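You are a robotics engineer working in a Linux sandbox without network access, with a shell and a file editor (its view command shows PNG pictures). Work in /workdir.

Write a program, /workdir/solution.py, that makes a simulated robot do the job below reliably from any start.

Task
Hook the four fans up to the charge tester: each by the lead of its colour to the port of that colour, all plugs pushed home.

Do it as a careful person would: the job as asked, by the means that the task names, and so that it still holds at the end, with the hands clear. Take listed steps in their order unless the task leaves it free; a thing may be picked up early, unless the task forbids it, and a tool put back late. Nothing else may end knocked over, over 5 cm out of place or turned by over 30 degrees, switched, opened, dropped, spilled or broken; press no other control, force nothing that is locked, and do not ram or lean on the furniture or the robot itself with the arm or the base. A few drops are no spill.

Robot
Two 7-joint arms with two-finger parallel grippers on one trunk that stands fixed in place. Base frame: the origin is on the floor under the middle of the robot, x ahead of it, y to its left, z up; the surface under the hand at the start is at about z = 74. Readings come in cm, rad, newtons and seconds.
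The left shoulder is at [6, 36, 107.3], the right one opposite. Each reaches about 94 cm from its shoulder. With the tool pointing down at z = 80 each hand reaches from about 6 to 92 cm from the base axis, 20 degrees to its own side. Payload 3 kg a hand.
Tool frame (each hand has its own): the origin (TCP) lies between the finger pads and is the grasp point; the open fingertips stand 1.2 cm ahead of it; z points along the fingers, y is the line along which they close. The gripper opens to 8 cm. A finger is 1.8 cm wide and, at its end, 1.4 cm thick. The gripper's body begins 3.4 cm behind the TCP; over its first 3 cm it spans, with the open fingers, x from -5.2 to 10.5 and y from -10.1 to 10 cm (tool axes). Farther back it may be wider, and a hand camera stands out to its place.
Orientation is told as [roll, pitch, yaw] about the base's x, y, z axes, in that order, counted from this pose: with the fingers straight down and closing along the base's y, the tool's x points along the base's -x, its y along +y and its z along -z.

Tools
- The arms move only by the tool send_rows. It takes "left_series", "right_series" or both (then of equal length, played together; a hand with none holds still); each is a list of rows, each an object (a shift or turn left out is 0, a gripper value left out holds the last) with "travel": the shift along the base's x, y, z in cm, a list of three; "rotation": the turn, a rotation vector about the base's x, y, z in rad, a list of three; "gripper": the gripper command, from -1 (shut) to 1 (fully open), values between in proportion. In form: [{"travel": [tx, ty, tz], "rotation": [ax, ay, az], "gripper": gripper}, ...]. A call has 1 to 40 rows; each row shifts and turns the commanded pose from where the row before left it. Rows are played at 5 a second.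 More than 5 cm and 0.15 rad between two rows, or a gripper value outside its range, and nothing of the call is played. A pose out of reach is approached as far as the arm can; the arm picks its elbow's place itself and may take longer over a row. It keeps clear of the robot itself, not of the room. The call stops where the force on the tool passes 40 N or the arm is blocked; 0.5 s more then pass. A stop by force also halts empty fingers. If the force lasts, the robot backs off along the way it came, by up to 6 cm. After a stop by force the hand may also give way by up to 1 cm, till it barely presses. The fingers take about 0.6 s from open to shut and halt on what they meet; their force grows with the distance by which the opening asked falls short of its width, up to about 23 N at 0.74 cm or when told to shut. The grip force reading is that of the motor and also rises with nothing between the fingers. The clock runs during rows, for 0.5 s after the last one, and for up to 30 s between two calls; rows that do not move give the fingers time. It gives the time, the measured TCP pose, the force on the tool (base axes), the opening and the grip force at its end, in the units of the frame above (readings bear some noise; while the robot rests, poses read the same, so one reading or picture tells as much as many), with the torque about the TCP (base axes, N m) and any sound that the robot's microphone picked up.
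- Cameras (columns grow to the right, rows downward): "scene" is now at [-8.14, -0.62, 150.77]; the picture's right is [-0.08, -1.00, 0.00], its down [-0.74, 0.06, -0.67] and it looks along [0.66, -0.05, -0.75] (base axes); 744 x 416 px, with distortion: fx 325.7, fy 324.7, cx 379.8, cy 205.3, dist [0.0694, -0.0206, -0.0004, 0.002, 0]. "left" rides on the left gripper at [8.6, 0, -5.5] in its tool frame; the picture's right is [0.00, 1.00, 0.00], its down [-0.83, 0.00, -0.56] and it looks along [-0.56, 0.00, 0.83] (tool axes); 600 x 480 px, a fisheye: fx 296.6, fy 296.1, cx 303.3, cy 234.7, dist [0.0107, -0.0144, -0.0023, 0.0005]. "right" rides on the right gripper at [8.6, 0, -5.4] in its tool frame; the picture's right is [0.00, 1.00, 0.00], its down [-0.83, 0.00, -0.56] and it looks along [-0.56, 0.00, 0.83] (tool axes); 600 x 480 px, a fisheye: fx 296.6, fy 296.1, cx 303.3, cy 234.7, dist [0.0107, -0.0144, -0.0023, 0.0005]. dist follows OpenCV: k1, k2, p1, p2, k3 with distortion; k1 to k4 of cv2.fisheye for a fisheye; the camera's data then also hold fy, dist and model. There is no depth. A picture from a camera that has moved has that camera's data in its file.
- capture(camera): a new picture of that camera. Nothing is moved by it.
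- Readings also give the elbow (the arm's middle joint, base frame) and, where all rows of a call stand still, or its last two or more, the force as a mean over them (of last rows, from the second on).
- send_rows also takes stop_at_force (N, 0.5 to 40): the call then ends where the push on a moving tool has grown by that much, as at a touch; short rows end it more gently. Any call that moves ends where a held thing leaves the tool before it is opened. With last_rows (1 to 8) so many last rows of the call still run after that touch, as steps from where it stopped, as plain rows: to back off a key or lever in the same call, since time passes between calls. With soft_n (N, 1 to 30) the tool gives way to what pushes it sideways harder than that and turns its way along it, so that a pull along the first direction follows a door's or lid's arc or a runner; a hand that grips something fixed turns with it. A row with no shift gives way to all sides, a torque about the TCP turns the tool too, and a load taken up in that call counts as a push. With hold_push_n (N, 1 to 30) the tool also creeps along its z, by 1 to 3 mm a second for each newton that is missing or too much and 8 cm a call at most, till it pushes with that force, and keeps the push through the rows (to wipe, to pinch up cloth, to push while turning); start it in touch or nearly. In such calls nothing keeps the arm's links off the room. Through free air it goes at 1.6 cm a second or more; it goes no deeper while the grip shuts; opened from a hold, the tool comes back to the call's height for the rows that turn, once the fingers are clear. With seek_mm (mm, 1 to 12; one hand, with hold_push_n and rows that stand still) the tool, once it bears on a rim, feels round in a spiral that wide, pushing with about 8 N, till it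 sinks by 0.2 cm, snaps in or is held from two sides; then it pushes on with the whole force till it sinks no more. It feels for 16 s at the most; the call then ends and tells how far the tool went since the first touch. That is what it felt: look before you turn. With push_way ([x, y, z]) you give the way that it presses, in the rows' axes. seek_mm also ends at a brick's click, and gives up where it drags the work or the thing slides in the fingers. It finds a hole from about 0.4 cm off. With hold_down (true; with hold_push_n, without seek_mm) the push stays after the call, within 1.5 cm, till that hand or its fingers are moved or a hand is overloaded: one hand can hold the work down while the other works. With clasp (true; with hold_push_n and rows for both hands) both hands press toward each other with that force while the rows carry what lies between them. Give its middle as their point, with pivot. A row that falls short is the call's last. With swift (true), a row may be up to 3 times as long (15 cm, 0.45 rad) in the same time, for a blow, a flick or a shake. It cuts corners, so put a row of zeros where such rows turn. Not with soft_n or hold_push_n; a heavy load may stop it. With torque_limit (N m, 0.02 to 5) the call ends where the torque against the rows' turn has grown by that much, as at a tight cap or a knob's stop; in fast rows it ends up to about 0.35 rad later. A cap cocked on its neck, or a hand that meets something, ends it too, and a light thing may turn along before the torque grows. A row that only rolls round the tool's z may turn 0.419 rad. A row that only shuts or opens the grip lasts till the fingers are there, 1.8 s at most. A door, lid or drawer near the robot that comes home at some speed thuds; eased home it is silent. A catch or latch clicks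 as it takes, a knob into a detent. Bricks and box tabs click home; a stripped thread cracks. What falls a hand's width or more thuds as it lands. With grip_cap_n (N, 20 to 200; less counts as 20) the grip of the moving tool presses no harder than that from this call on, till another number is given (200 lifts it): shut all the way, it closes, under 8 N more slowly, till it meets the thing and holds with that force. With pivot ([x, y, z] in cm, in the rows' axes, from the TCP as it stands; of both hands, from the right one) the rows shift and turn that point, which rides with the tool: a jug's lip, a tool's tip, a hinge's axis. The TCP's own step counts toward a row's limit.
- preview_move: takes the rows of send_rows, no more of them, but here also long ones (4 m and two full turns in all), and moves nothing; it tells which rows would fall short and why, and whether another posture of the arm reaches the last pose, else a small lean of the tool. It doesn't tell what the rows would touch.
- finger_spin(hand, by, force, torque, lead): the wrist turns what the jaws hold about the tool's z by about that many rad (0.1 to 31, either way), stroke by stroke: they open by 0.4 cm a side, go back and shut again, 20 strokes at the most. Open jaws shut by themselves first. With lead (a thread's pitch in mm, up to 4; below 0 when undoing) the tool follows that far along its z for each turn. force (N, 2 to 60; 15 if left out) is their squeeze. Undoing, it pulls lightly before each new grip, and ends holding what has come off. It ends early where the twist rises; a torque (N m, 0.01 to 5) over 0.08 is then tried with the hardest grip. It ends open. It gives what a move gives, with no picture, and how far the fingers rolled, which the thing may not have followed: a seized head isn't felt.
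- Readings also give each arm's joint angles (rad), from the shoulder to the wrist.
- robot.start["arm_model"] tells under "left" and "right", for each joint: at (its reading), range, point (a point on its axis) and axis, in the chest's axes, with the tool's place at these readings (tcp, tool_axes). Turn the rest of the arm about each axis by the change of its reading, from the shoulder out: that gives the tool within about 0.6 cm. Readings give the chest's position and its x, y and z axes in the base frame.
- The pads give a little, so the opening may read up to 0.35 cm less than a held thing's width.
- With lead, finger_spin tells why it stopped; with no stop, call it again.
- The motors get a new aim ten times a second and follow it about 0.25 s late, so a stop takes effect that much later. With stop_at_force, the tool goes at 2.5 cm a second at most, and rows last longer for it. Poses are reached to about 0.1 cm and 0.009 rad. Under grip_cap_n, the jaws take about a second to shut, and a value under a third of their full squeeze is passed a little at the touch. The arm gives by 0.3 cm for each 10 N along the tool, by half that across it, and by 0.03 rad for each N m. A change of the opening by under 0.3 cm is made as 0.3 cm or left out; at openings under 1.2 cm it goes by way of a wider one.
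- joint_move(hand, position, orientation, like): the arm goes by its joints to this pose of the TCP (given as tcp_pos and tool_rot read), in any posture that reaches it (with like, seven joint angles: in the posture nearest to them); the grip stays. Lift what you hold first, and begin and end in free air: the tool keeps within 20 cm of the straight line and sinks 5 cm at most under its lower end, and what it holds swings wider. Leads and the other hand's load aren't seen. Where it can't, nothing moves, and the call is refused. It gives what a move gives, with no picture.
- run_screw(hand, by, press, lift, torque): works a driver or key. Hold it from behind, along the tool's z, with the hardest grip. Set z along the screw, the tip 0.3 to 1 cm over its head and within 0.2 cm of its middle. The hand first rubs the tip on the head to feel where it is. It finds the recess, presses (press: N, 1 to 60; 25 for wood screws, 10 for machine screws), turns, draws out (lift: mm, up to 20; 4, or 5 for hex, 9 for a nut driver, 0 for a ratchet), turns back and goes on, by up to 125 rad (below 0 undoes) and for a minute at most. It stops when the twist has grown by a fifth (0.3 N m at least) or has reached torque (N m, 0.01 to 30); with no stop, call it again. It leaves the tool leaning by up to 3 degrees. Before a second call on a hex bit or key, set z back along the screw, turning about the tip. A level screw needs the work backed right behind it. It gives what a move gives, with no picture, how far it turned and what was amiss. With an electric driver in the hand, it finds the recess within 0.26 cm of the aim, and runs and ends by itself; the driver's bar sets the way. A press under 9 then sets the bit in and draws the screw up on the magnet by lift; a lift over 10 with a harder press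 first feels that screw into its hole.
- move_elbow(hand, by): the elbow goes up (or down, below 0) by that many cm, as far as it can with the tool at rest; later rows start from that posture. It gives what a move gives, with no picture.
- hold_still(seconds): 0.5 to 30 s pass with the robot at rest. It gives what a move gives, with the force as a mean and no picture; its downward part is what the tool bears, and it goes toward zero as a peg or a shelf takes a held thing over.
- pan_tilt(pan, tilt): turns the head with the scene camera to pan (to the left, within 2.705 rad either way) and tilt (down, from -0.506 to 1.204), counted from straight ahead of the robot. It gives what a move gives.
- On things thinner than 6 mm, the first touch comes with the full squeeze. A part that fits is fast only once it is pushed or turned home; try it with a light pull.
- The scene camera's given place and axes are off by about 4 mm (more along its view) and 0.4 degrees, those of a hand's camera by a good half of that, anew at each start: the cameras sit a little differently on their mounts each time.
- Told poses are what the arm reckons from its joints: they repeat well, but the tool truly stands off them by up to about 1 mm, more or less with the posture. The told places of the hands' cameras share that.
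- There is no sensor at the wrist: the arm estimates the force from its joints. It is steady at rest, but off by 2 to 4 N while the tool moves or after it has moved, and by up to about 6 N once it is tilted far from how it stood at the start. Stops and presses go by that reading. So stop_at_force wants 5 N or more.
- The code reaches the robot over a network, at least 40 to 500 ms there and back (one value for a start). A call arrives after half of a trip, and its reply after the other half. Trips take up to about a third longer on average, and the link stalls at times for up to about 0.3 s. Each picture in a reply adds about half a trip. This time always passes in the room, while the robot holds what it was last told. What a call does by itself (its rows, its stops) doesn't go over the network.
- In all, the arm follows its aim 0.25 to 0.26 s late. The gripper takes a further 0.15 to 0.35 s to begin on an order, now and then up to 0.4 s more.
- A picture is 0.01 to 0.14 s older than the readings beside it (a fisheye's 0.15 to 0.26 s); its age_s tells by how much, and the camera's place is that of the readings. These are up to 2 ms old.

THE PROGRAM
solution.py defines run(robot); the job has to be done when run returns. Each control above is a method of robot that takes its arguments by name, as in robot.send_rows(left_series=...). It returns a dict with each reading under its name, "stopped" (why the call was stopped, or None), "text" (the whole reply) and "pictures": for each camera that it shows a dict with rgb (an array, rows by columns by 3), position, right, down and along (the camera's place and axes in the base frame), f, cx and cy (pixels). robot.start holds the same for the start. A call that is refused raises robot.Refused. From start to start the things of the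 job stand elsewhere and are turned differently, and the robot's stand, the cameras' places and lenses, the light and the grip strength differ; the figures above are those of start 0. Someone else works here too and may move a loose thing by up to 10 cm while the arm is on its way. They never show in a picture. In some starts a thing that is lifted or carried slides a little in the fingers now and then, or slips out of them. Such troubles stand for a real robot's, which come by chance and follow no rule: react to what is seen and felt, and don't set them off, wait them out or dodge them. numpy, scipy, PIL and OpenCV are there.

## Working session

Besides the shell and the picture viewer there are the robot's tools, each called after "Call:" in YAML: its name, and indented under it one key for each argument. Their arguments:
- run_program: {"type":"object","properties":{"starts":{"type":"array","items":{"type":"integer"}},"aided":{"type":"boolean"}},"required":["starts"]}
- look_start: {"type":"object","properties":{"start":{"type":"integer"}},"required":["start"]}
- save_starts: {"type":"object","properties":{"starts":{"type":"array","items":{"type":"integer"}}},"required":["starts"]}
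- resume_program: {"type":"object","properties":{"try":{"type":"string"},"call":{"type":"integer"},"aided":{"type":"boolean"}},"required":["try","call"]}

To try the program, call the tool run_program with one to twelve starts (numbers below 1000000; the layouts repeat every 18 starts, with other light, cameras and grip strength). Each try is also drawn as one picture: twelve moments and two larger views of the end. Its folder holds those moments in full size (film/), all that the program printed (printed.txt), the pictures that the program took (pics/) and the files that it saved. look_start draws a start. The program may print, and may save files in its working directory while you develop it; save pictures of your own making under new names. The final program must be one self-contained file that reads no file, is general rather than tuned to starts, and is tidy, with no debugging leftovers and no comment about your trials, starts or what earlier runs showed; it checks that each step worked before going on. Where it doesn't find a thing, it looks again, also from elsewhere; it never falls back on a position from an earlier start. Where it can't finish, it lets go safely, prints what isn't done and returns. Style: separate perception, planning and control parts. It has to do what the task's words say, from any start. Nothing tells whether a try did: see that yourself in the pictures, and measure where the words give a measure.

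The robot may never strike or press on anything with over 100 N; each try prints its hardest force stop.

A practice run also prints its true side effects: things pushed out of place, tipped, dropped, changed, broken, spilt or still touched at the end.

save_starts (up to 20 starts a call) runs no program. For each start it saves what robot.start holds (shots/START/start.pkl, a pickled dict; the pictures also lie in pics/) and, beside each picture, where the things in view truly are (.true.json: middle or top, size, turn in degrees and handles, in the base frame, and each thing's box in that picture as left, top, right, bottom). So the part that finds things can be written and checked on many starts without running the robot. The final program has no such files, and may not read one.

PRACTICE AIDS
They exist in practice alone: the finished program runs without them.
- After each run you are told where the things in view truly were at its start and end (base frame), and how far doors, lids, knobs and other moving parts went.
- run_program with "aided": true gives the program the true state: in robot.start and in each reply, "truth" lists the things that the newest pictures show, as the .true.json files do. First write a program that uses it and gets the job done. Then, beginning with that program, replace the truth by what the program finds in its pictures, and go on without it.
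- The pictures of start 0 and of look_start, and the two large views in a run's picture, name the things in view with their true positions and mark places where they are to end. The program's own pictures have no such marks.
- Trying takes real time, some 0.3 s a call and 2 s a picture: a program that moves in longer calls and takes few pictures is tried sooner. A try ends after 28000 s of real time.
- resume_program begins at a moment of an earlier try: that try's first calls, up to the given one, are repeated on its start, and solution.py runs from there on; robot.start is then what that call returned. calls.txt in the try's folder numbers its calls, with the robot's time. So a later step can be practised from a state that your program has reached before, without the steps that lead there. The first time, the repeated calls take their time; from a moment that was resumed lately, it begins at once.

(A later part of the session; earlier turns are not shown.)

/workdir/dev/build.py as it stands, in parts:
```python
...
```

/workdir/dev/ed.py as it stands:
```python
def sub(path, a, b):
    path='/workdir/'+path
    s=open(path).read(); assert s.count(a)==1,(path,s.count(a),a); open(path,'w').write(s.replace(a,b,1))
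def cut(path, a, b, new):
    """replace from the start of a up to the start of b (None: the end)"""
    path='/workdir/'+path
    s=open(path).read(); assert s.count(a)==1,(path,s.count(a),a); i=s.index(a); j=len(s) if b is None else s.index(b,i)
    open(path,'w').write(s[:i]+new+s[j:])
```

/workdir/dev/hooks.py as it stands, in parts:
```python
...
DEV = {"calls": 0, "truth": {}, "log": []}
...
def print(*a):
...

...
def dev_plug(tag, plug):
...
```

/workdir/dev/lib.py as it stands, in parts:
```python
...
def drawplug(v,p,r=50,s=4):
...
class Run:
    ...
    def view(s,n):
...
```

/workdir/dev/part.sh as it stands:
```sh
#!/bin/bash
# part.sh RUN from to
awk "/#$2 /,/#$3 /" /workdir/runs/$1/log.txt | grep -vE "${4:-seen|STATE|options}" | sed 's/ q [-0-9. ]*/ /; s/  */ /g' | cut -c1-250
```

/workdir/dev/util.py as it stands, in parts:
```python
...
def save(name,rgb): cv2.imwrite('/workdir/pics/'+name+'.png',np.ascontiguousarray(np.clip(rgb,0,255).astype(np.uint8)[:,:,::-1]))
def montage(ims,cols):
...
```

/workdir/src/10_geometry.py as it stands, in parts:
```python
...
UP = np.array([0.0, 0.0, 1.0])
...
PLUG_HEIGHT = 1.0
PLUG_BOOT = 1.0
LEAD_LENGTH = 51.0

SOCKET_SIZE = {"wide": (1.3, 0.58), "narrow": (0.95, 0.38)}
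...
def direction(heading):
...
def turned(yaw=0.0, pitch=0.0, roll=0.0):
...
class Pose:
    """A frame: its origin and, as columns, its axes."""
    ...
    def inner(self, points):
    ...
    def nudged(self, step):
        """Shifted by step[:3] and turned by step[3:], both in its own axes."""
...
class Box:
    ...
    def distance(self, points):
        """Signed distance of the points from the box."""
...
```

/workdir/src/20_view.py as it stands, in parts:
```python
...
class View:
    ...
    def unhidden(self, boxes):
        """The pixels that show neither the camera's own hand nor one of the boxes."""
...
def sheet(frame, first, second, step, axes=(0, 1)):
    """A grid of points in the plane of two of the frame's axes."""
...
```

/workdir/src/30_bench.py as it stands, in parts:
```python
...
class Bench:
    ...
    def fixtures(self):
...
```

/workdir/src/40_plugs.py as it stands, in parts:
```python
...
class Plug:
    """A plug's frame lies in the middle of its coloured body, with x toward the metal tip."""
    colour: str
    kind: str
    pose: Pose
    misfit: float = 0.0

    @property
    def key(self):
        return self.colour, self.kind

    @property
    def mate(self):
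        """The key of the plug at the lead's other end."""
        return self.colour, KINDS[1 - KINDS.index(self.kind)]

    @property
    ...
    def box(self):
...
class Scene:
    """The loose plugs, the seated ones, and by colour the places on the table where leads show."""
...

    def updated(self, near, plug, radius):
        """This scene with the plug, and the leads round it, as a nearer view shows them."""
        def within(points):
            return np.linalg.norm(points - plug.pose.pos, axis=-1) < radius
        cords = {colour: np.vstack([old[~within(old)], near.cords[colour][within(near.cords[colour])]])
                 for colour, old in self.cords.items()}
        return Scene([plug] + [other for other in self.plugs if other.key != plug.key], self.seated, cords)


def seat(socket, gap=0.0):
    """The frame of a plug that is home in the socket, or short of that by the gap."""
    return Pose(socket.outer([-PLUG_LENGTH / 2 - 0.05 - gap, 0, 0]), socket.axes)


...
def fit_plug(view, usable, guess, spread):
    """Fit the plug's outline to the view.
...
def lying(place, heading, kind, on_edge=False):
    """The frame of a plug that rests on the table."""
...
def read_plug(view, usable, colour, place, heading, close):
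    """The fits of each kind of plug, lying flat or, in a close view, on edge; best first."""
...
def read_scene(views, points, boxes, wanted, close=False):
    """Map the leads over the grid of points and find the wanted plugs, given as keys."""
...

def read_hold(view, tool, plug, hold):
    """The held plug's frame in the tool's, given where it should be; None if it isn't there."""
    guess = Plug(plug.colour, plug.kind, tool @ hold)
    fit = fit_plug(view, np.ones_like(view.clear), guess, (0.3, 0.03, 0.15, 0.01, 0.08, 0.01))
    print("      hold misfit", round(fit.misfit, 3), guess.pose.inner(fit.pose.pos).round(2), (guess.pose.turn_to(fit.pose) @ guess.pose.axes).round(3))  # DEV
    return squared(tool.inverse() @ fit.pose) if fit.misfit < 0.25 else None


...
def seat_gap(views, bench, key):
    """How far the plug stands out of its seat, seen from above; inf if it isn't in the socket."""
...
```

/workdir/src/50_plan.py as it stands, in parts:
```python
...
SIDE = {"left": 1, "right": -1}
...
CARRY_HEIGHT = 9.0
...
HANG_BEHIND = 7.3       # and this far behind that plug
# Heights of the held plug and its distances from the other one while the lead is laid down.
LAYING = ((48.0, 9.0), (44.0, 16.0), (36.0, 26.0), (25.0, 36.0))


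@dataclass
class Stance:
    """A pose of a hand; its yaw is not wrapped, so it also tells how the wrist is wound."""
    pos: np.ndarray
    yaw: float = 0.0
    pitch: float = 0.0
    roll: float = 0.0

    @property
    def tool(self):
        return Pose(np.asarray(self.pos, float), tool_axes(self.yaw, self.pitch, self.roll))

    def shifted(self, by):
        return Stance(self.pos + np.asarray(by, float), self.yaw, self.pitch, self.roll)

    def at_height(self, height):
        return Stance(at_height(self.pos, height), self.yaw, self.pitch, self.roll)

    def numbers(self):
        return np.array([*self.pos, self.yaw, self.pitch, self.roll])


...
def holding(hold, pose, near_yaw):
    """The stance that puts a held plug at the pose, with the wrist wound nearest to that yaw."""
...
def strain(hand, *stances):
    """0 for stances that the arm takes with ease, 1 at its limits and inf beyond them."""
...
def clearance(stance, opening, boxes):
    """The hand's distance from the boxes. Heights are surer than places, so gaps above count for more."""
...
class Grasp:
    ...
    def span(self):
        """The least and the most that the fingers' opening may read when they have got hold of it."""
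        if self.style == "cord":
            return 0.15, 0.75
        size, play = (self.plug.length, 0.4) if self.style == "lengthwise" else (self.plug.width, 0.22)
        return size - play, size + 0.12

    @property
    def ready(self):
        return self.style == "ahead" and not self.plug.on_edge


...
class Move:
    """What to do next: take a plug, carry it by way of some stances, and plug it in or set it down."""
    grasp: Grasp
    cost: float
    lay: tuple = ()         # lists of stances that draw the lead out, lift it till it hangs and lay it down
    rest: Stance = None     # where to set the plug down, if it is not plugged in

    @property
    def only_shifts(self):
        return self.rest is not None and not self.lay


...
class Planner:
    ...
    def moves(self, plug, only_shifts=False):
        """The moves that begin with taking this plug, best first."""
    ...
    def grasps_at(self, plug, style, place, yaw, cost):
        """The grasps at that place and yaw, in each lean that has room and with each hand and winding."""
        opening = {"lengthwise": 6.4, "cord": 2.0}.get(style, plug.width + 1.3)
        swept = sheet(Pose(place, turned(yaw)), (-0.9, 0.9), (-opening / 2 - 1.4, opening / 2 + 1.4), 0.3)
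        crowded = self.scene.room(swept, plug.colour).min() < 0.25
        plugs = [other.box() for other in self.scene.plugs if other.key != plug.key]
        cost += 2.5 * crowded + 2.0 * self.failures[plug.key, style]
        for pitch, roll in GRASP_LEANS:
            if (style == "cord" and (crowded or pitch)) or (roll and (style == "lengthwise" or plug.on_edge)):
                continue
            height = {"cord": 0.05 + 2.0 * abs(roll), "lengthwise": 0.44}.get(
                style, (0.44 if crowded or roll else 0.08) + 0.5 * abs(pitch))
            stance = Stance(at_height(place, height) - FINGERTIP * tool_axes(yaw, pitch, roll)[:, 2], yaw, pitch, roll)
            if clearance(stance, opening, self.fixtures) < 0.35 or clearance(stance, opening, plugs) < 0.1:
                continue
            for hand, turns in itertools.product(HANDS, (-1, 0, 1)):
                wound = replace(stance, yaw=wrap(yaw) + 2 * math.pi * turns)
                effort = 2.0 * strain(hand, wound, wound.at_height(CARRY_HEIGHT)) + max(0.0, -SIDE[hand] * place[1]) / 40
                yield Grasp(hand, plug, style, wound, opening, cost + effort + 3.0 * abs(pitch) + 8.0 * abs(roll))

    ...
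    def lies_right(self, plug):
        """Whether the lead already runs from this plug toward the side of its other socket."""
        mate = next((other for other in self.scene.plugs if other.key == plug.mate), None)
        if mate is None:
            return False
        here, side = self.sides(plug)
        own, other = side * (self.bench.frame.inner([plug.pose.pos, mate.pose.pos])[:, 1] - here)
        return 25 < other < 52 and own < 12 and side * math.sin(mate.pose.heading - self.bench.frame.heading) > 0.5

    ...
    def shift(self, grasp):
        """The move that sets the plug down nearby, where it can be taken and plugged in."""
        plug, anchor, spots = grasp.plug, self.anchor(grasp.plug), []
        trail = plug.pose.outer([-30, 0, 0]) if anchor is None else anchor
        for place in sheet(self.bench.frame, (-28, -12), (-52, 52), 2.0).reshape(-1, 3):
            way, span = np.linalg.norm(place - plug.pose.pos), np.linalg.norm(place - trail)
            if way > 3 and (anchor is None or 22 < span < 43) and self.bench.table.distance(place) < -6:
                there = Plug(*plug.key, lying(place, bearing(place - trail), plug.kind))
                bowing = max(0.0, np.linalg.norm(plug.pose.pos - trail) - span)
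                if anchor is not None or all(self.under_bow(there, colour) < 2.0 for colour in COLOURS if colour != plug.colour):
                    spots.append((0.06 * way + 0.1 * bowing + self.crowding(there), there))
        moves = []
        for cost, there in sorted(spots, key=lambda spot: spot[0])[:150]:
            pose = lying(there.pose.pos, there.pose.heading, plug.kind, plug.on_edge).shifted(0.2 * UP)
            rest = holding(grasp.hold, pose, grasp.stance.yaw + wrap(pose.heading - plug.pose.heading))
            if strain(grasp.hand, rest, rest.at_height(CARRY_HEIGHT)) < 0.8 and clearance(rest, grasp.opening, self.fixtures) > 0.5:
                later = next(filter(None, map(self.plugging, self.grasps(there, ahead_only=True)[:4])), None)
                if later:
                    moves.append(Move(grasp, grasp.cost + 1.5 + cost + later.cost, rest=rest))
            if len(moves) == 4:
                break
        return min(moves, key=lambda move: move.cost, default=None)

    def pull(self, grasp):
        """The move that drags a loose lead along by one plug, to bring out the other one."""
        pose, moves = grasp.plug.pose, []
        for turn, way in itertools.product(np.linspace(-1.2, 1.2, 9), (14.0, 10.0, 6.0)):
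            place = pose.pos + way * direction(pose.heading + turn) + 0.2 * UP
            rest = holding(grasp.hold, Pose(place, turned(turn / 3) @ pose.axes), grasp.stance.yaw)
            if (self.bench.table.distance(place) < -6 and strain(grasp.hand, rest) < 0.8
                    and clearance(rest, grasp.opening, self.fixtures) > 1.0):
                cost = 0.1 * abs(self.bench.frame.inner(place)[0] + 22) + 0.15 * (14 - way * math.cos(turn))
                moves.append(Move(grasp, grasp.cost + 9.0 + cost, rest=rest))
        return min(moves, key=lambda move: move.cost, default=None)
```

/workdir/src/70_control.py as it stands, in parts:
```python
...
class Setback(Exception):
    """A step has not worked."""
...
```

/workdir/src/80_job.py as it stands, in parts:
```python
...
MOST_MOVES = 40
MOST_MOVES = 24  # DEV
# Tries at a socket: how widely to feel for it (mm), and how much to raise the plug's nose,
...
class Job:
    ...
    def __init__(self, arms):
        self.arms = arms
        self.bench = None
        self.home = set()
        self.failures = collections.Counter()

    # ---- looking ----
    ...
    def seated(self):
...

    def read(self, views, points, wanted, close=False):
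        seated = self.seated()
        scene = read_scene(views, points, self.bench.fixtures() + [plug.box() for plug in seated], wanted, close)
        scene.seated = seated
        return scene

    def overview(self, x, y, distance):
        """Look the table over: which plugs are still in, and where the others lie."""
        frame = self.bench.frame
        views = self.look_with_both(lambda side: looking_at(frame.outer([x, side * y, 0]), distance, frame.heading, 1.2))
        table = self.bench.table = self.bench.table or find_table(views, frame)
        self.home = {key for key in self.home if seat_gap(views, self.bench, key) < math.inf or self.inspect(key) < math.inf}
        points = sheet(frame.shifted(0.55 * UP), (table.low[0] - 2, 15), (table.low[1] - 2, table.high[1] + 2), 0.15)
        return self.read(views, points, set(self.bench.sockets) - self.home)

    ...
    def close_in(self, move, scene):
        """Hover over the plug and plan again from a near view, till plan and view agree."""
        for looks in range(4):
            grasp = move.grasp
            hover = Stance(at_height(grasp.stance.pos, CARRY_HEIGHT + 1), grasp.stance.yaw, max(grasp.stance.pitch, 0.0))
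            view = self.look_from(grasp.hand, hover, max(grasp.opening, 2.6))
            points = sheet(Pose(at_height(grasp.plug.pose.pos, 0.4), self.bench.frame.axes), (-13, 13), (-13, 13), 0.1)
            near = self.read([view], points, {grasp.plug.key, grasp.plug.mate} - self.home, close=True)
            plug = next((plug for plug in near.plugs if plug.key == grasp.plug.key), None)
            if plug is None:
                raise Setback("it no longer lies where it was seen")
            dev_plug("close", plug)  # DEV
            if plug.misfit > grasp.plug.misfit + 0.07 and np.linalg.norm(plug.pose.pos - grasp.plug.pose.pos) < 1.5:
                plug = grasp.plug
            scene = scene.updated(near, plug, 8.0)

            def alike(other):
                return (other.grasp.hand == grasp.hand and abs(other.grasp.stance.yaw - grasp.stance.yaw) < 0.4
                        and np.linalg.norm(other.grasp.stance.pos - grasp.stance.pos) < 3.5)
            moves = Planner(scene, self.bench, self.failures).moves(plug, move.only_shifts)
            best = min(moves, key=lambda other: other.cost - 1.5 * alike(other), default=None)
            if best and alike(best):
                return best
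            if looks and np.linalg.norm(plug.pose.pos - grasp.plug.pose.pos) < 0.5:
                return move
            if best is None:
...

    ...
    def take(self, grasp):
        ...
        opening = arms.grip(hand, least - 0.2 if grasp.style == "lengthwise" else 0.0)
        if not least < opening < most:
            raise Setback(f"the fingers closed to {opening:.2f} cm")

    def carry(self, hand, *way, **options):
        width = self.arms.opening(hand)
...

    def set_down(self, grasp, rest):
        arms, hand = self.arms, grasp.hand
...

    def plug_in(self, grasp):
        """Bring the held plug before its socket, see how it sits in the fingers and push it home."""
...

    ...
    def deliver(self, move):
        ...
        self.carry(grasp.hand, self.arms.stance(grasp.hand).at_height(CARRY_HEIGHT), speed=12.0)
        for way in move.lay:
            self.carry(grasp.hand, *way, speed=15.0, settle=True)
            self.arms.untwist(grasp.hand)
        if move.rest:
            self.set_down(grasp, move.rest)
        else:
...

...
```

```bash
cd /workdir/dev; cp -r ../src /tmp/src_before_wring; python3 - <<'E'
from ed import sub, cut
P='src/40_plugs.py'
sub(P,'''    misfit: float = 0.0

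''','''    misfit: float = 0.0
    aslant: bool = False    # the fingers have felt that it is rolled part of the way over

''')
sub(P,'''    @property
    def in_socket(self):''','''    @property
    def flat(self):
        return not (self.on_edge or self.aslant)

    @property
    def in_socket(self):''')
cut(P,'''    def updated(self, near, plug, radius):''','''def seat(socket''','''    def updated(self, near, seen, plug):
        """This scene with a plug seen in it, and the leads round that, as a nearer view shows them."""
        def within(points):
            return np.linalg.norm(points - plug.pose.pos, axis=-1) < 8.0
        cords = {colour: np.vstack([old[~within(old)], near.cords[colour][within(near.cords[colour])]])
                 for colour, old in self.cords.items()}
        others = [replace(other, kind=seen.kind) if other.key == plug.key else other
                  for other in self.plugs if other.key != seen.key]
        return Scene([plug] + others, self.seated, cords)

    def find(self, key):
        return next((plug for plug in self.plugs if plug.key == key), None)


''')
sub(P,'''def read_hold(view''','''def find_again(view, boxes, near, seen, wanted):
    """The plug in a near view: where it was seen, even half hidden, or else wherever it shows; or None."""
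    def doubt(plug):
        moved, mistaken = np.linalg.norm(plug.pose.pos - seen.pose.pos) > 2.5, plug.kind != seen.kind
        return plug.misfit + 0.12 * moved + 0.02 * mistaken + (moved and mistaken)
    fits = near.plugs + read_plug(view, view.unhidden(boxes), seen.colour, seen.pose.pos, seen.pose.heading, True)
    return min((plug for plug in fits if plug.key in wanted and doubt(plug) < 0.25), key=doubt, default=None)


def read_hold(view''')

P='src/50_plan.py'
sub(P,'''LAYING = ((48.0, 9.0), (44.0, 16.0), (36.0, 26.0), (25.0, 36.0))
''','''LAYING = ((48.0, 9.0), (44.0, 16.0), (36.0, 26.0), (25.0, 36.0))
SPRING_BACK = 1.2       # how much of a twist the cord takes back
''')
sub(P,'''        size, play = (self.plug.length, 0.4) if self.style == "lengthwise" else (self.plug.width, 0.22)
        return size - play, size + 0.12
''','''        if self.style == "lengthwise":
            return self.plug.length - 0.4, self.plug.length + 0.12
        return (self.plug.width - 0.22, self.plug.width + 0.12) if self.plug.flat else (0.8, 2.0)
''')
sub(P,'''self.style == "ahead" and not self.plug.on_edge''','''self.style == "ahead" and self.plug.flat''')
sub(P,'''    rest: Stance = None     # where to set the plug down, if it is not plugged in
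''','''    rest: Stance = None     # where to set the plug down, if it is not plugged in
    wring: tuple = ()       # lists of stances that twist the cord before that
''')
sub(P,'''        mate = next((other for other in self.scene.plugs if other.key == plug.mate), None)
''','''        mate = self.scene.find(plug.mate)
''')
sub(P,'''.get(style, plug.width + 1.3)
        swept''','''.get(style, plug.width + (1.3 if plug.flat else 1.7))
        swept''')
sub(P,'''                if later:
                    moves.append(Move(grasp, grasp.cost + 1.5 + cost + later.cost, rest=rest))
            if len(moves) == 4:
                break
        return min(moves, key=lambda move: move.cost, default=None)
''','''                if later:
                    move = Move(grasp, grasp.cost + 1.5 + cost + later.cost, rest=rest)
                    moves.append(move if plug.flat else self.wringing(move, pose))
            if len(moves) == (4 if plug.flat else 20):
                break
        return min(moves, key=lambda move: move.cost, default=None)

    def wringing(self, shift, pose):
        """The shift to that pose with a twist of the hanging cord, after which a rolled plug lies flat."""
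        grasp, anchor = shift.grasp, self.anchor(shift.grasp.plug)
        outward, lean = direction(pose.heading), 0.5
        foot = pose.pos - 28.0 * outward if anchor is None else anchor + 12.0 * outward
        swing = (math.pi / 2 if grasp.plug.on_edge else math.pi / 4) + SPRING_BACK - lean
        turns = swing * (1 - np.abs(np.linspace(-1, 1, 13)))
        for sense in (SIDE[grasp.hand], -SIDE[grasp.hand]):
            axes = pose.nudged([0, 0, 0, sense * lean, 0, 0]).axes
            way = [holding(grasp.hold, Pose(at_height(foot + HANG_BEHIND * turned(a) @ outward, 31.0), turned(a) @ axes),
                           shift.rest.yaw + a) for a in sense * turns]
            rest = holding(grasp.hold, Pose(at_height(pose.pos, 2.4), axes), shift.rest.yaw)
            if (strain(grasp.hand, rest, *way) < math.inf and clearance(rest, grasp.opening, self.fixtures) > 0.5
                    and self.bench.table.distance(foot) < -3 and self.bench.frame.inner(foot)[0] < -4):
                return replace(shift, rest=rest, wring=(way[:1], way[1:]))
        return replace(shift, cost=shift.cost + 4.0)
''')

P='src/80_job.py'
sub(P,'''        self.failures = collections.Counter()
''','''        self.aslant = set()
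        self.failures = collections.Counter()
''')
cut(P,'''    def read(self, views''','''    def overview(''','''    def solids(self):
        return self.bench.fixtures() + [plug.box() for plug in self.seated()]

    def as_felt(self, plug):
        return replace(plug, aslant=plug.key in self.aslant)

    def read(self, views, points, wanted, close=False):
        scene = read_scene(views, points, self.solids(), wanted, close)
        return Scene([self.as_felt(plug) for plug in scene.plugs], self.seated(), scene.cords)

''')
cut(P,'''            near = self.read([view], points, {grasp''','''            def alike(other)''','''            wanted = {grasp.plug.key, grasp.plug.mate} - self.home
            near = self.read([view], points, wanted, close=True)
            plug = find_again(view, self.solids(), near, grasp.plug, wanted)
            if plug is None:
                raise Setback("it no longer lies where it was seen")
            dev_plug("close", plug)  # DEV
            if plug.misfit > grasp.plug.misfit + 0.07 and np.linalg.norm(plug.pose.pos - grasp.plug.pose.pos) < 1.5:
                plug = grasp.plug
            scene = scene.updated(near, grasp.plug, self.as_felt(plug))
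            plug = scene.find(grasp.plug.key) or plug

''')
cut(P,'''    def set_down(self''','''    def plug_in(self''','''    def set_down(self, hand, rest):
        self.carry(hand, rest.at_height(CARRY_HEIGHT - 1), speed=12.0)
        self.carry(hand, rest.shifted(1.5 * UP), speed=10.0)
        self.arms.move(hand, rest, speed=2.5, touch=7.0)

''')
sub(P,'''        for way in move.lay:
''','''        for way in move.lay + move.wring:
''')
sub(P,'''        if move.rest:
            self.set_down(grasp, move.rest)''','''        if move.wring:
            self.aslant.discard(grasp.plug.key)
        if move.rest:
            self.set_down(grasp.hand, move.rest)''')
sub(P,'''        if not least < opening < most:
''','''        if not least < opening < most:
            if grasp.style in ("ahead", "reversed") and ROLLED_SPAN[0] < opening < ROLLED_SPAN[1]:
                self.aslant.add(grasp.plug.key)
''')
sub('src/50_plan.py','''else (0.8, 2.0)''','''else ROLLED_SPAN''')
sub('src/10_geometry.py','''PLUG_BOOT = 1.0
''','''PLUG_BOOT = 1.0
ROLLED_SPAN = (0.8, 2.0)    # what the fingers may read across a plug that doesn't lie flat
''')
E
cat > /tmp/a.py <<'E'
import sys; sys.path.insert(0,'/workdir/dev')
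from lib import *
import time
r=Run('021_start58');ims=[]
for n,key,pl,h in ((28,('yellow','wide'),(62.9,-26),-83),(147,('blue','wide'),(47.7,-46.8),55),(175,('yellow','wide'),(62.9,-26),-83),(241,('yellow','wide'),(62.9,-26),-83)):
    v=r.view(n);seen=Plug(*key,lying(pl,math.radians(h),key[1]))
    pts=sheet(Pose(at_height(pl,0.4),r.bench.frame.axes),(-13,13),(-13,13),0.1);w={key,seen.mate}
    near=read_scene([v],pts,r.bench.fixtures(),w,True);t=time.time()
    p=find_again(v,r.bench.fixtures(),near,seen,w)
    print(n,p and (p.key,p.pose.pos,math.degrees(p.pose.heading),p.on_edge,p.misfit),time.time()-t)
    print([(f.kind,f.on_edge,round(f.misfit,3)) for f in read_plug(v,v.unhidden(r.bench.fixtures()),key[0],seen.pose.pos,seen.pose.heading,True)])
    if p: ims.append(drawplug(v,p,50,3))
save('a',montage(ims,4))
E
python3 /tmp/a.py
```

```text
28 (('yellow', 'wide'), array([ 62.59 , -26.106,  74.504]), -85.38324579390344, np.False_, np.float64(0.0042720206535089384)) 0.24744105339050293
[('wide', np.False_, np.float64(0.004)), ('narrow', np.False_, np.float64(0.153)), ('wide', np.True_, np.float64(0.253)), ('narrow', np.True_, np.float64(0.278))]
147 (('blue', 'wide'), array([ 47.365, -46.689,  74.845]), 55.35424000299012, np.True_, np.float64(0.01306674632670144)) 0.2612950801849365
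[('narrow', np.True_, np.float64(0.012)), ('wide', np.True_, np.float64(0.013)), ('narrow', np.False_, np.float64(0.078)), ('wide', np.False_, np.float64(0.273))]
175 (('yellow', 'wide'), array([ 62.573, -26.145,  74.5  ]), -85.63544496587538, np.False_, np.float64(0.004643440955066547)) 0.22078633308410645
[('wide', np.False_, np.float64(0.005)), ('narrow', np.False_, np.float64(0.146)), ('wide', np.True_, np.float64(0.23)), ('narrow', np.True_, np.float64(0.264))]
241 (('yellow', 'wide'), array([ 62.598, -26.118,  74.505]), -85.29540268579657, np.False_, np.float64(0.005681580410081403)) 0.22123003005981445
[('wide', np.False_, np.float64(0.006)), ('narrow', np.False_, np.float64(0.152)), ('wide', np.True_, np.float64(0.234)), ('narrow', np.True_, np.float64(0.268))]
```

```bash
cd /workdir/dev; sed -i 's/^MOST_MOVES = 24  # DEV/MOST_MOVES = 16  # DEV/' ../src/80_job.py; python3 build.py resume=021_start54:149
```

```text
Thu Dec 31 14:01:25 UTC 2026
1662 lines
```

Call:
resume_program:
  try: "021_start54"
  call: 149
  aided: true

```text
start 54: the program ran to its end; ended at 1003 s after 245 calls; force stops 0; side effects: none; picture: runs/025_start54/film.png
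truly, at the start (base frame, cm): pink lead middle [57.3, -20.5, 74.3]; wide pink plug middle [63.2, 4.4, 74.6], turned -14.0 degrees; narrow pink plug middle [51.5, -45.3, 74.5], turned 164.0 degrees; green lead middle [42.8, -19.5, 74.2]; wide green plug middle [39.7, 5.9, 74.5], turned 7.0 degrees; narrow green plug middle [45.8, -44.8, 74.5], turned -173.0 degrees; yellow lead middle [61.2, 3.4, 74.2]; wide yellow plug middle [66.9, -21.5, 74.5], turned -167.0 degrees; narrow yellow plug middle [55.5, 28.2, 74.5], turned 13.0 degrees; blue lead middle [47.8, -13.0, 74.2]; wide blue plug middle [51.1, -38.4, 74.5], turned -175.0 degrees; narrow blue plug middle [44.1, 12.2, 74.5], turned 8.0 degrees
truly, at the end (base frame, cm): pink lead middle [55.8, 7.2, 75.5]; wide pink plug middle [65.9, -9.6, 77.6], turned -90.0 degrees; narrow pink plug middle [65.8, 24.5, 77.6], turned -90.0 degrees; green lead middle [52.9, 6.3, 75.5]; wide green plug middle [65.9, 0.8, 77.6], turned -90.0 degrees; narrow green plug middle [65.8, 12.5, 77.6], turned -90.0 degrees; yellow lead middle [55.0, -36.9, 74.8]; wide yellow plug middle [65.5, -15.7, 77.7], turned -64.0 degrees; narrow yellow plug middle [44.8, -59.6, 74.5], turned 138.0 degrees; blue lead middle [38.5, -49.0, 74.4]; wide blue plug middle [44.2, -34.2, 74.8], turned 126.0 degrees; narrow blue plug middle [45.4, -42.9, 74.7], turned -168.0 degrees
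[267] The wide yellow plug needs another go: it doesn't show between the fingers.
[293] The wide yellow plug needs another go: the fingers closed to 0.00 cm.
[301] The wide yellow plug needs another go: there is no room to take it.
[312] The wide yellow plug needs another go: the fingers closed to 0.00 cm.
[323] The wide yellow plug needs another go: the fingers closed to 0.00 cm.
[393] Stopping: too many tries.
[394] Not done; plugs not home: wide yellow, narrow yellow, wide blue, narrow blue.
```

```bash
cd /workdir/dev; bash short.sh 025_start54; python3 build.py resume=021_start61:101
```

```text
025_start54: 155:bw S c8.6, 170:bw S c8.4, 185:bw S c8.4, 200:bw S c8.4, 215:bw S c5.2, <#230 unseen {('blue', 'wide')}>, 237:bn S c9.0, 252:yw r L, <#264 pushed False [ 0.83 -0.37 1.09]>, <#267 The wide yellow plug : it doesn't show between the fingers.>, 275:yn S c9.8, 290:yw-cor r S c10.1, <#293 The wide yellow plug : the fingers closed to 0.00 cm.>, <#301 The wide yellow plug : there is no room to take it.>, 309:yw-cor r S c15.3, <#312 The wide yellow plug : the fingers closed to 0.00 cm.>, 320:yw-cor r S c16.0, <#323 The wide yellow plug : the fingers closed to 0.00 cm.>, 331:gw L, 351:gn, 367:bw S c4.6, 384:bw S c8.4, <#393 Stopping: too many tries.>
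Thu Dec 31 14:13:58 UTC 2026
1662 lines
```

Call:
resume_program:
  try: "021_start61"
  call: 101
  aided: true

```text
start 61: the program ran to its end; ended at 1079 s after 240 calls; force stops 0; side effects: none; picture: runs/026_start61/film.png
truly, at the start (base frame, cm): pink lead middle [66.5, -8.2, 74.3]; wide pink plug middle [64.4, 17.0, 74.5], turned -3.0 degrees; narrow pink plug middle [75.5, -31.2, 74.5], turned -148.0 degrees; green lead middle [62.3, -17.2, 74.2]; wide green plug middle [60.3, 8.2, 74.5], turned 3.0 degrees; narrow green plug middle [60.6, -42.2, 74.5], turned 163.0 degrees; yellow lead middle [73.8, -11.0, 74.2]; wide yellow plug middle [68.3, -36.0, 74.5], turned 168.0 degrees; narrow yellow plug middle [79.6, 13.9, 74.5], turned -18.0 degrees; blue lead middle [61.0, -25.3, 74.3]; wide blue plug middle [66.5, -50.3, 74.5], turned -172.0 degrees; narrow blue plug middle [57.2, -0.2, 74.5], turned 6.0 degrees
truly, at the end (base frame, cm): pink lead middle [67.8, -9.1, 74.2]; wide pink plug middle [64.4, 16.1, 74.5], turned 7.0 degrees; narrow pink plug middle [75.5, -32.8, 74.5], turned -150.0 degrees; green lead middle [61.8, -17.3, 74.2]; wide green plug middle [60.3, 8.2, 74.5], turned 3.0 degrees; narrow green plug middle [60.5, -42.5, 74.5], turned 172.0 degrees; yellow lead middle [57.3, -23.5, 75.0]; wide yellow plug middle [75.9, -19.8, 77.6], turned -90.0 degrees; narrow yellow plug middle [62.9, -31.0, 75.2], turned -98.0 degrees; blue lead middle [60.5, -25.7, 74.3]; wide blue plug middle [66.4, -50.5, 74.5], turned -160.0 degrees; narrow blue plug middle [57.2, -0.6, 74.5], turned 2.0 degrees
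[110] The narrow yellow plug needs another go: the fingers closed to 1.47 cm.
[140] The narrow yellow plug needs another go: the fingers closed to 1.47 cm.
[168] The narrow yellow plug needs another go: the fingers closed to 1.47 cm.
[196] The narrow yellow plug needs another go: the fingers closed to 1.47 cm.
[224] The narrow yellow plug needs another go: the fingers closed to 1.47 cm.
[252] The narrow yellow plug needs another go: the fingers closed to 1.44 cm.
[281] The narrow yellow plug needs another go: the fingers closed to 1.47 cm.
[326] The narrow yellow plug needs another go: it didn't snap in.
[338] The narrow yellow plug needs another go: the fingers closed to 1.47 cm.
[340] Stopping: too many tries.
[341] Not done; plugs not home: wide pink, narrow pink, narrow yellow, wide green, narrow green, wide blue, narrow blue.
```

```bash
cd /workdir/dev; bash short.sh 026_start61; grep -E "close..'blue" ../runs/025_start54/log.txt | cut -c1-170; grep -E "close..'yellow" ../runs/026_start61/log.txt | cut -c1-170
```

```text
026_start61: 107:yn, <#110 The narrow yellow plug : the fingers closed to 1.47 cm.>, 118:yn-rev S c6.3, 137:yn c5.7, <#140 The narrow yellow plug : the fingers closed to 1.47 cm.>, 148:yn-rev S c10.8, 165:yn c7.7, <#168 The narrow yellow plug : the fingers closed to 1.47 cm.>, 176:yn-rev S c12.7, 193:yn c9.7, <#196 The narrow yellow plug : the fingers closed to 1.47 cm.>, 204:yn-rev S c14.6, 221:yn c10.7, <#224 The narrow yellow plug : the fingers closed to 1.47 cm.>, 232:yn-rev S c16.6, 249:yn c12.7, <#252 The narrow yellow plug : the fingers closed to 1.44 cm.>, 260:yn-rev S c18.6, 278:yn c13.2, <#281 The narrow yellow plug : the fingers closed to 1.47 cm.>, 289:yn-rev S c20.6, 306:yn c16.7, <#314 pushed False [-0.57 -0.21 -0.15]>, <#320 pushed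 False [ 0.13 0.03 -1.42]>, <#325 pushed False [-0.54 -0.04 -0.03]>, <#326 The narrow yellow plug : it didn't snap in.>, 335:yn c18.3, <#338 The narrow yellow plug : the fingers closed to 1.47 cm.>, <#340 Stopping: too many tries.>
   close ('blue', 'wide') [ 56.1 -47.4  74.9] 25 rise 0 EDGE 0.011 true-est [ 0.08 -0.06  0.02] dyaw -25 tilt 90 z [74.0, 75.7]
   close ('blue', 'wide') [ 55.2 -43.1  74.9] 31 rise 0 EDGE 0.013 true-est [ 0.1  -0.06 -0.  ] dyaw -28 tilt 90 z [74.0, 75.7]
   close ('blue', 'wide') [ 55.  -39.1  74.9] 31 rise 0 EDGE 0.015 true-est [0.16 0.04 0.06] dyaw -90 tilt 91 z [74.0, 75.7]
   close ('blue', 'wide') [ 57.8 -52.4  74.8] 63 rise 0 EDGE 0.015 true-est [ 14.27  -0.42 -10.24] dyaw -62 tilt 90 z [74.0, 75.7]
   close ('blue', 'wide') [ 55.6 -51.2  74.8] 66 rise 0 EDGE 0.013 true-est [14.42 -0.02 -6.88] dyaw -87 tilt 90 z [74.0, 75.7]
   close ('blue', 'narrow') [ 53.2 -37.6  74.5] 38 rise 0  0.146 true-est [1.09 0.38 1.77] dyaw -158 tilt 90 z [75.7, 77.0]
   close ('blue', 'narrow') [ 54.5 -35.7  74.6] 120 rise -0  0.127 true-est [-0.42  1.1   1.69] dyaw 120 tilt 90 z [75.7, 77.0]
   close ('blue', 'narrow') [ 52.9 -35.6  74.7] 124 rise 0 EDGE 0.059 true-est [-1.31  1.65  0.04] dyaw 116 tilt 90 z [75.7, 77.0]
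   close ('blue', 'wide') [ 46.7 -35.3  74.9] 72 rise 1 EDGE 0.014 true-est [0.02 0.14 0.14] dyaw -89 tilt 97 z [73.9, 76.1]
   close ('blue', 'wide') [ 47.4 -45.8  74.8] 95 rise -0 EDGE 0.036 true-est [11.84  0.01 -2.29] dyaw 116 tilt 90 z [74.0, 75.7]
   close ('yellow', 'narrow') [ 58.5 -26.9  74.5] 177 rise -2  0.043 true-est [-0.43  0.01  0.26] dyaw -0 tilt 90 z [74.0, 75.5]
   close ('yellow', 'narrow') [ 58.8 -26.9  74.5] 177 rise 1  0.043 true-est [-0.1  -0.12  0.27] dyaw -0 tilt 90 z [74.0, 75.5]
   close ('yellow', 'narrow') [ 58.1 -20.3  74.5] 147 rise -1  0.050 true-est [-0.46 -0.09  0.37] dyaw -2 tilt 87 z [74.0, 75.8]
   close ('yellow', 'narrow') [ 58.4 -20.6  74.5] 146 rise 1  0.041 true-est [ 0.01 -0.13  0.36] dyaw -2 tilt 87 z [74.0, 75.8]
   close ('yellow', 'narrow') [ 56.4 -18.6  74.5] 145 rise -2  0.052 true-est [-0.49 -0.12  0.36] dyaw -4 tilt 87 z [74.0, 75.8]
   close ('yellow', 'narrow') [ 56.8 -19.   74.5] 144 rise 1  0.039 true-est [ 0.05 -0.07  0.36] dyaw -2 tilt 87 z [74.0, 75.8]
   close ('yellow', 'narrow') [ 55.9 -17.7  74.5] 143 rise -2  0.053 true-est [-0.49 -0.05  0.37] dyaw -3 tilt 86 z [74.0, 75.9]
   close ('yellow', 'narrow') [ 56.3 -18.   74.5] 143 rise 1  0.041 true-est [ 0.02 -0.09  0.36] dyaw -3 tilt 86 z [74.0, 75.9]
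   close ('yellow', 'narrow') [ 55.1 -17.8  74.5] 148 rise -2  0.052 true-est [-0.53 -0.06  0.36] dyaw -4 tilt 86 z [74.0, 75.9]
   close ('yellow', 'narrow') [ 55.6 -18.1  74.5] 154 rise 0  0.037 true-est [ 0.03 -0.12  0.37] dyaw -4 tilt 85 z [73.9, 75.9]
   close ('yellow', 'narrow') [ 55.4 -18.9  74.5] 148 rise 1  0.029 true-est [-0.47 -0.17  0.39] dyaw -2 tilt 86 z [74.0, 75.9]
   close ('yellow', 'narrow') [ 55.8 -19.1  74.5] 157 rise 1  0.036 true-est [-0.02 -0.15  0.36] dyaw -4 tilt 86 z [74.0, 75.9]
   close ('yellow', 'narrow') [ 55.  -18.9  74.5] 153 rise -2  0.057 true-est [-0.56 -0.04  0.36] dyaw -4 tilt 86 z [74.0, 75.9]
   close ('yellow', 'narrow') [ 55.4 -19.2  74.5] 152 rise 1  0.040 true-est [-0.03 -0.17  0.36] dyaw -3 tilt 86 z [74.0, 75.9]
   close ('yellow', 'narrow') [ 55.5 -18.9  74.5] 151 rise -2  0.050 true-est [-0.59 -0.05  0.36] dyaw -4 tilt 86 z [74.0, 75.9]
   close ('yellow', 'narrow') [ 63.5 -31.   74.5] -0 rise -3  0.069 true-est [-0.59  0.09  0.65] dyaw -8 tilt 81 z [74.1, 76.3]
```

```bash
cd /workdir/dev; bash part.sh 025_start54 247 270 "STATE|seat|seen..'(pink|green|blue)|untwist" | cut -c1-330 | tail -32
cat > /tmp/a.py <<'E'
import sys; sys.path.insert(0,'/workdir/dev')
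from lib import *
r=Run('025_start54');ns=[n for n in r.looks if 250<n<270];print(ns)
save('a',np.hstack([cv2.resize(r.view(n).rgb[130:430,150:450],None,fx=1.5,fy=1.5) for n in ns]))
E
python3 /tmp/a.py
```

```text
 #249 look right 7.98
 seen ('yellow', 'narrow') [55.5 28.1 74.5] 102 rise 0 0.007 true-est [ 0.07 -0.05 -0. ] dyaw 1 tilt 90 z [74.0, 75.0]
 seen ('yellow', 'wide') [ 66.6 -21.6 74.5] -71 rise 0 0.010 true-est [-0.05 0.18 0. ] dyaw -1 tilt 90 z [74.0, 75.0]
 options [(('yellow', 'wide'), 2.6, 29.6), (('green', 'wide'), 2.8, 29.8), (('blue', 'wide'), 4.0, 31.0)]
 #250 618.5 l [54.01, 66.02, 111.85] [-0.004, 0.005, 0.0] F [-2.5, -0.5, -1.5] 7.98 0.2 
 #251 623.0 r [66.45, -21.21, 83.98] [-0.002, 0.002, -1.545] F [0.8, 0.1, -2.7] 2.97 0.1 
 #252 look right 2.97
 close ('yellow', 'wide') [ 66.7 -21.6 74.5] -72 rise 1 0.007 true-est [-0.06 0.11 0. ] dyaw -0 tilt 90 z [74.0, 75.0]
MOVE ('yellow', 'wide') right ahead [ 66.48 -21.26 75.68 -1.55 0. 0.1 ] cost 2.6 lay None
 #253 626.0 r [66.44, -21.25, 80.96] [0.099, -0.001, -1.546] F [1.7, -0.4, -1.8] 2.97 0.1 
 #254 629.3 r [66.51, -21.24, 75.74] [0.101, -0.002, -1.555] F [2.5, -0.1, -0.5] 2.97 0.0 
 #255 630.6 r [66.52, -21.24, 75.77] [0.101, -0.002, -1.555] F [2.7, 0.0, 0.1] 1.59 34.5 
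 #256 632.5 r [66.49, -21.26, 82.95] [0.101, -0.002, -1.555] F [0.3, -0.6, -1.7] 1.59 35.0 
 #257 636.4 r [67.32, -54.95, 91.22] [0.009, -0.031, -1.552] F [1.9, -0.8, -1.0] 1.59 35.1 
 #258 640.7 r [50.79, -63.76, 127.19] [-0.003, -0.029, -1.03] F [2.8, 0.0, -1.5] 1.59 35.5 
 #259 648.6 r [47.35, -22.22, 100.2] [0.002, -0.029, 1.567] F [1.6, -1.0, -0.6] 1.59 35.1 
 #260 652.8 r [56.27, -14.96, 78.54] [-0.003, -0.002, -0.005] F [3.4, -0.6, -1.5] 1.59 35.0 
 #261 look right 1.59
 hold misfit 0.012 [ 0.08 -0.01 -0.22] [-0.016 -0.07 0.01 ]
 held ('yellow', 'wide') [ 56.7 -15. 77.1] -0 rise 2 0.000 true-est [-0.07 0.07 0.19] dyaw 0 tilt 91 z [76.7, 77.9]
 #262 655.5 r [64.02, -14.93, 78.87] [-0.004, 0.01, -0.005] F [0.6, -1.0, -1.1] 1.59 35.4 
 #263 673.4 r [65.12, -14.91, 79.37] [-0.007, 0.023, 0.012] F [-0.2, 11.1, -10.5] 1.59 34.4 the right tool went since the first touch: [0.26, -0.04, 0.5]
 #264 674.9 r [66.37, -15.28, 79.96] [-0.01, 0.018, 0.004] F [-1.1, -0.2, 0.4] 0.0 27.3 stopped in row 5 (right hand): the held thing left the tool
 pushed False [ 0.83 -0.37 1.09]
 #265 677.0 r [63.86, -15.24, 79.95] [-0.01, 0.018, 0.004] F [2.5, -1.1, -0.2] 0.0 26.8 
 #266 679.1 r [56.29, -14.9, 78.52] [0.0, 0.002, -0.004] F [4.4, -0.5, -1.0] 0.0 27.2 
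 #267 look right 0.0
 hold misfit 1.253 [ 1.18 -0.08 -1.36] [0.006 0.689 0.008]
The wide yellow plug needs another go: it doesn't show between the fingers.
 #268 680.8 r [56.29, -14.9, 78.51] [-0.002, 0.002, -0.004] F [4.4, -0.5, -1.0] 2.99 0.0 
 #269 682.6 r [56.28, -14.89, 86.0] [0.0, 0.002, -0.004] F [2.5, -0.4, -2.3] 2.99 0.0 
 #270 686.7 l [53.22, 16.89, 105.95] [0.0, 0.225, -0.002] F [-0.4, 1.1, -1.2] 7.98 0.0 
[252, 261, 267]
```

View /workdir/pics/a.png

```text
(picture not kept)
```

```bash
cd /workdir/dev; cat > /tmp/s.py <<'E'
import glob,re,numpy as np,math
rows=[]
for f in sorted(glob.glob('/workdir/runs/0[12]*/log.txt')):
    if f.split('/')[3]<'015': continue
    mv=None
    L=open(f).read().splitlines()
    for i,l in enumerate(L):
        m=re.match(r"MOVE \('(\w+)', '(\w+)'\) (\w+) (\w+) \[(.*?)\]",l)
        if m: mv=(m[2],[float(x) for x in m[5].split()])
        m=re.search(r"hold misfit ([\d.]+) \[(.*?)\] \[(.*?)\]",l)
        if m: hm=[float(x) for x in m[2].split()]
        m=re.search(r"held .*true-est \[(.*?)\].* z \[(.*?), (.*?)\]",l)
        if m: te=[float(x) for x in m[1].split()]+[float(m[3])-float(m[2])]
        m=re.search(r"pushed (\w+) \[(.*?)\]",l)
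        if m and mv:
            rows.append((f.split('/')[3],mv[0],mv[1][2],mv[1][4],mv[1][5],hm[2],te[2],round(te[3],1),m[1],[float(x) for x in m[2].split()]))
deep=[r for r in rows if r[2]<75.55]
print(len(rows),len(deep))
a=np.array([r[9]+[r[6],r[7]] for r in deep if r[8]=='True']);print('deep mean',a.mean(0).round(2),'sd',a.std(0).round(2),a.min(0),a.max(0))
for r in rows:
    if 75.55<=r[2]<77: print(*r)
E
python3 /tmp/s.py
```

```text
196 167
deep mean [ 0.05  0.01  0.09 -0.01  1.24] sd [0.1  0.04 0.06 0.08 0.41] [-0.19 -0.11 -0.09 -0.21  1.  ] [0.59 0.13 0.34 0.21 3.  ]
015_start7 wide 75.79 -0.25 0.0 0.08 -0.01 2.6 True [0.21, 0.05, 0.07]
015_start7 wide 75.7 0.0 0.0 0.04 0.07 1.5 True [0.18, 0.02, 0.1]
017_start12 wide 75.69 0.0 0.0 -0.05 0.09 1.2 True [0.12, -0.02, 0.1]
017_start16 narrow 75.68 0.0 0.1 -0.04 0.07 1.2 True [0.17, 0.01, 0.09]
017_start4 narrow 75.68 0.0 -0.1 -0.18 0.18 1.1 True [0.22, -0.01, 0.09]
017_start4 wide 75.69 0.0 0.0 -0.1 0.12 1.1 True [0.27, -0.03, -0.01]
017_start4 wide 75.69 0.0 0.0 0.48 -0.07 1.7 True [0.08, -0.1, 0.05]
018_start36 wide 75.79 -0.45 0.0 0.12 0.02 2.6 True [-0.11, 0.05, 0.11]
018_start37 wide 75.68 0.0 0.1 -0.1 0.12 1.2 True [0.28, 0.05, 0.04]
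018_start38 wide 75.68 0.0 0.1 -0.06 0.08 1.1 True [0.4, -0.01, 0.15]
018_start38 wide 75.69 0.0 0.0 0.54 0.08 1.3 True [0.11, 0.02, -0.02]
018_start39 narrow 75.68 0.0 0.1 -0.08 0.05 1.2 True [0.23, 0.05, 0.07]
018_start42 wide 75.69 0.0 0.0 -0.1 0.14 1.0 True [0.16, 0.02, 0.04]
018_start44 wide 75.68 0.0 -0.1 -0.08 -0.02 1.1 True [0.1, 0.05, 0.1]
018_start44 wide 75.68 0.0 0.1 0.01 -0.05 1.1 True [0.1, -0.01, 0.14]
018_start45 wide 75.68 0.0 -0.1 -0.19 0.12 1.1 True [0.2, 0.02, 0.12]
018_start45 narrow 75.68 0.0 0.1 -0.09 0.19 1.1 True [0.14, 0.11, 0.03]
018_start47 wide 75.69 0.0 0.0 -0.03 0.04 1.2 True [0.02, 0.04, 0.09]
018_start47 wide 75.68 0.0 0.1 -0.04 0.1 1.1 True [0.12, 0.05, 0.1]
018_start47 wide 75.69 0.0 0.0 -0.16 0.14 1.0 True [0.11, 0.01, 0.06]
018_start51 wide 75.68 0.0 0.1 -0.22 0.2 1.1 True [0.28, 0.07, -0.1]
018_start51 wide 75.68 0.0 0.1 -0.2 0.21 1.1 True [0.29, 0.07, 0.11]
021_start65 wide 75.68 0.0 0.1 -0.05 0.08 1.4 True [0.18, -0.04, 0.13]
025_start54 wide 75.68 0.0 0.1 -0.22 0.19 1.2 False [0.83, -0.37, 1.09]
```

```bash
cd /workdir/dev; cat > /tmp/a.py <<'E'
import sys; sys.path.insert(0,'/workdir/dev')
from lib import *
r=Run('025_start54');ns=[n for n in r.looks if 268<n<325 and r.looks[n][0]=='right'];print(ns, sorted(r.states))
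key=('yellow','wide');so=r.bench.sockets[key];ims=[]
for n in [ns[0],290,301]:
    v=r.view(n)
    f=fit_plug(v,v.unhidden(r.bench.fixtures()),Plug(*key,seat(so)),(0.5,0.6,0.05,0.01,0.05,0.3))
    print(n,seat_gap([v],r.bench,key),f.misfit,seat(so).inner(f.pose.pos),f.pose.heading)
    ims.append(drawplug(v,f,50,4))
save('a',montage(ims,3))
E
python3 /tmp/a.py
```

```text
[272, 275, 287, 290, 298, 301, 306, 309, 317, 320] [149, 164, 179, 194, 209, 226, 246, 269, 284, 295, 303, 314, 325, 345, 361, 378]
      seat ('yellow', 'wide') 0.023 0.59 -0.02
272 0.5937364424327657 0.022407136752831503 [-0.591  0.015 -0.003] 0.032813070212557076
      seat ('yellow', 'wide') 9.0 -0.0 0.0
290 inf 9.0 [0. 0. 0.] -0.0029767917654873553
      seat ('yellow', 'wide') 1.906 -0.48 0.15
301 inf 6.509042880921241 [0.179 0.504 0.004] -0.2749368879288619
```

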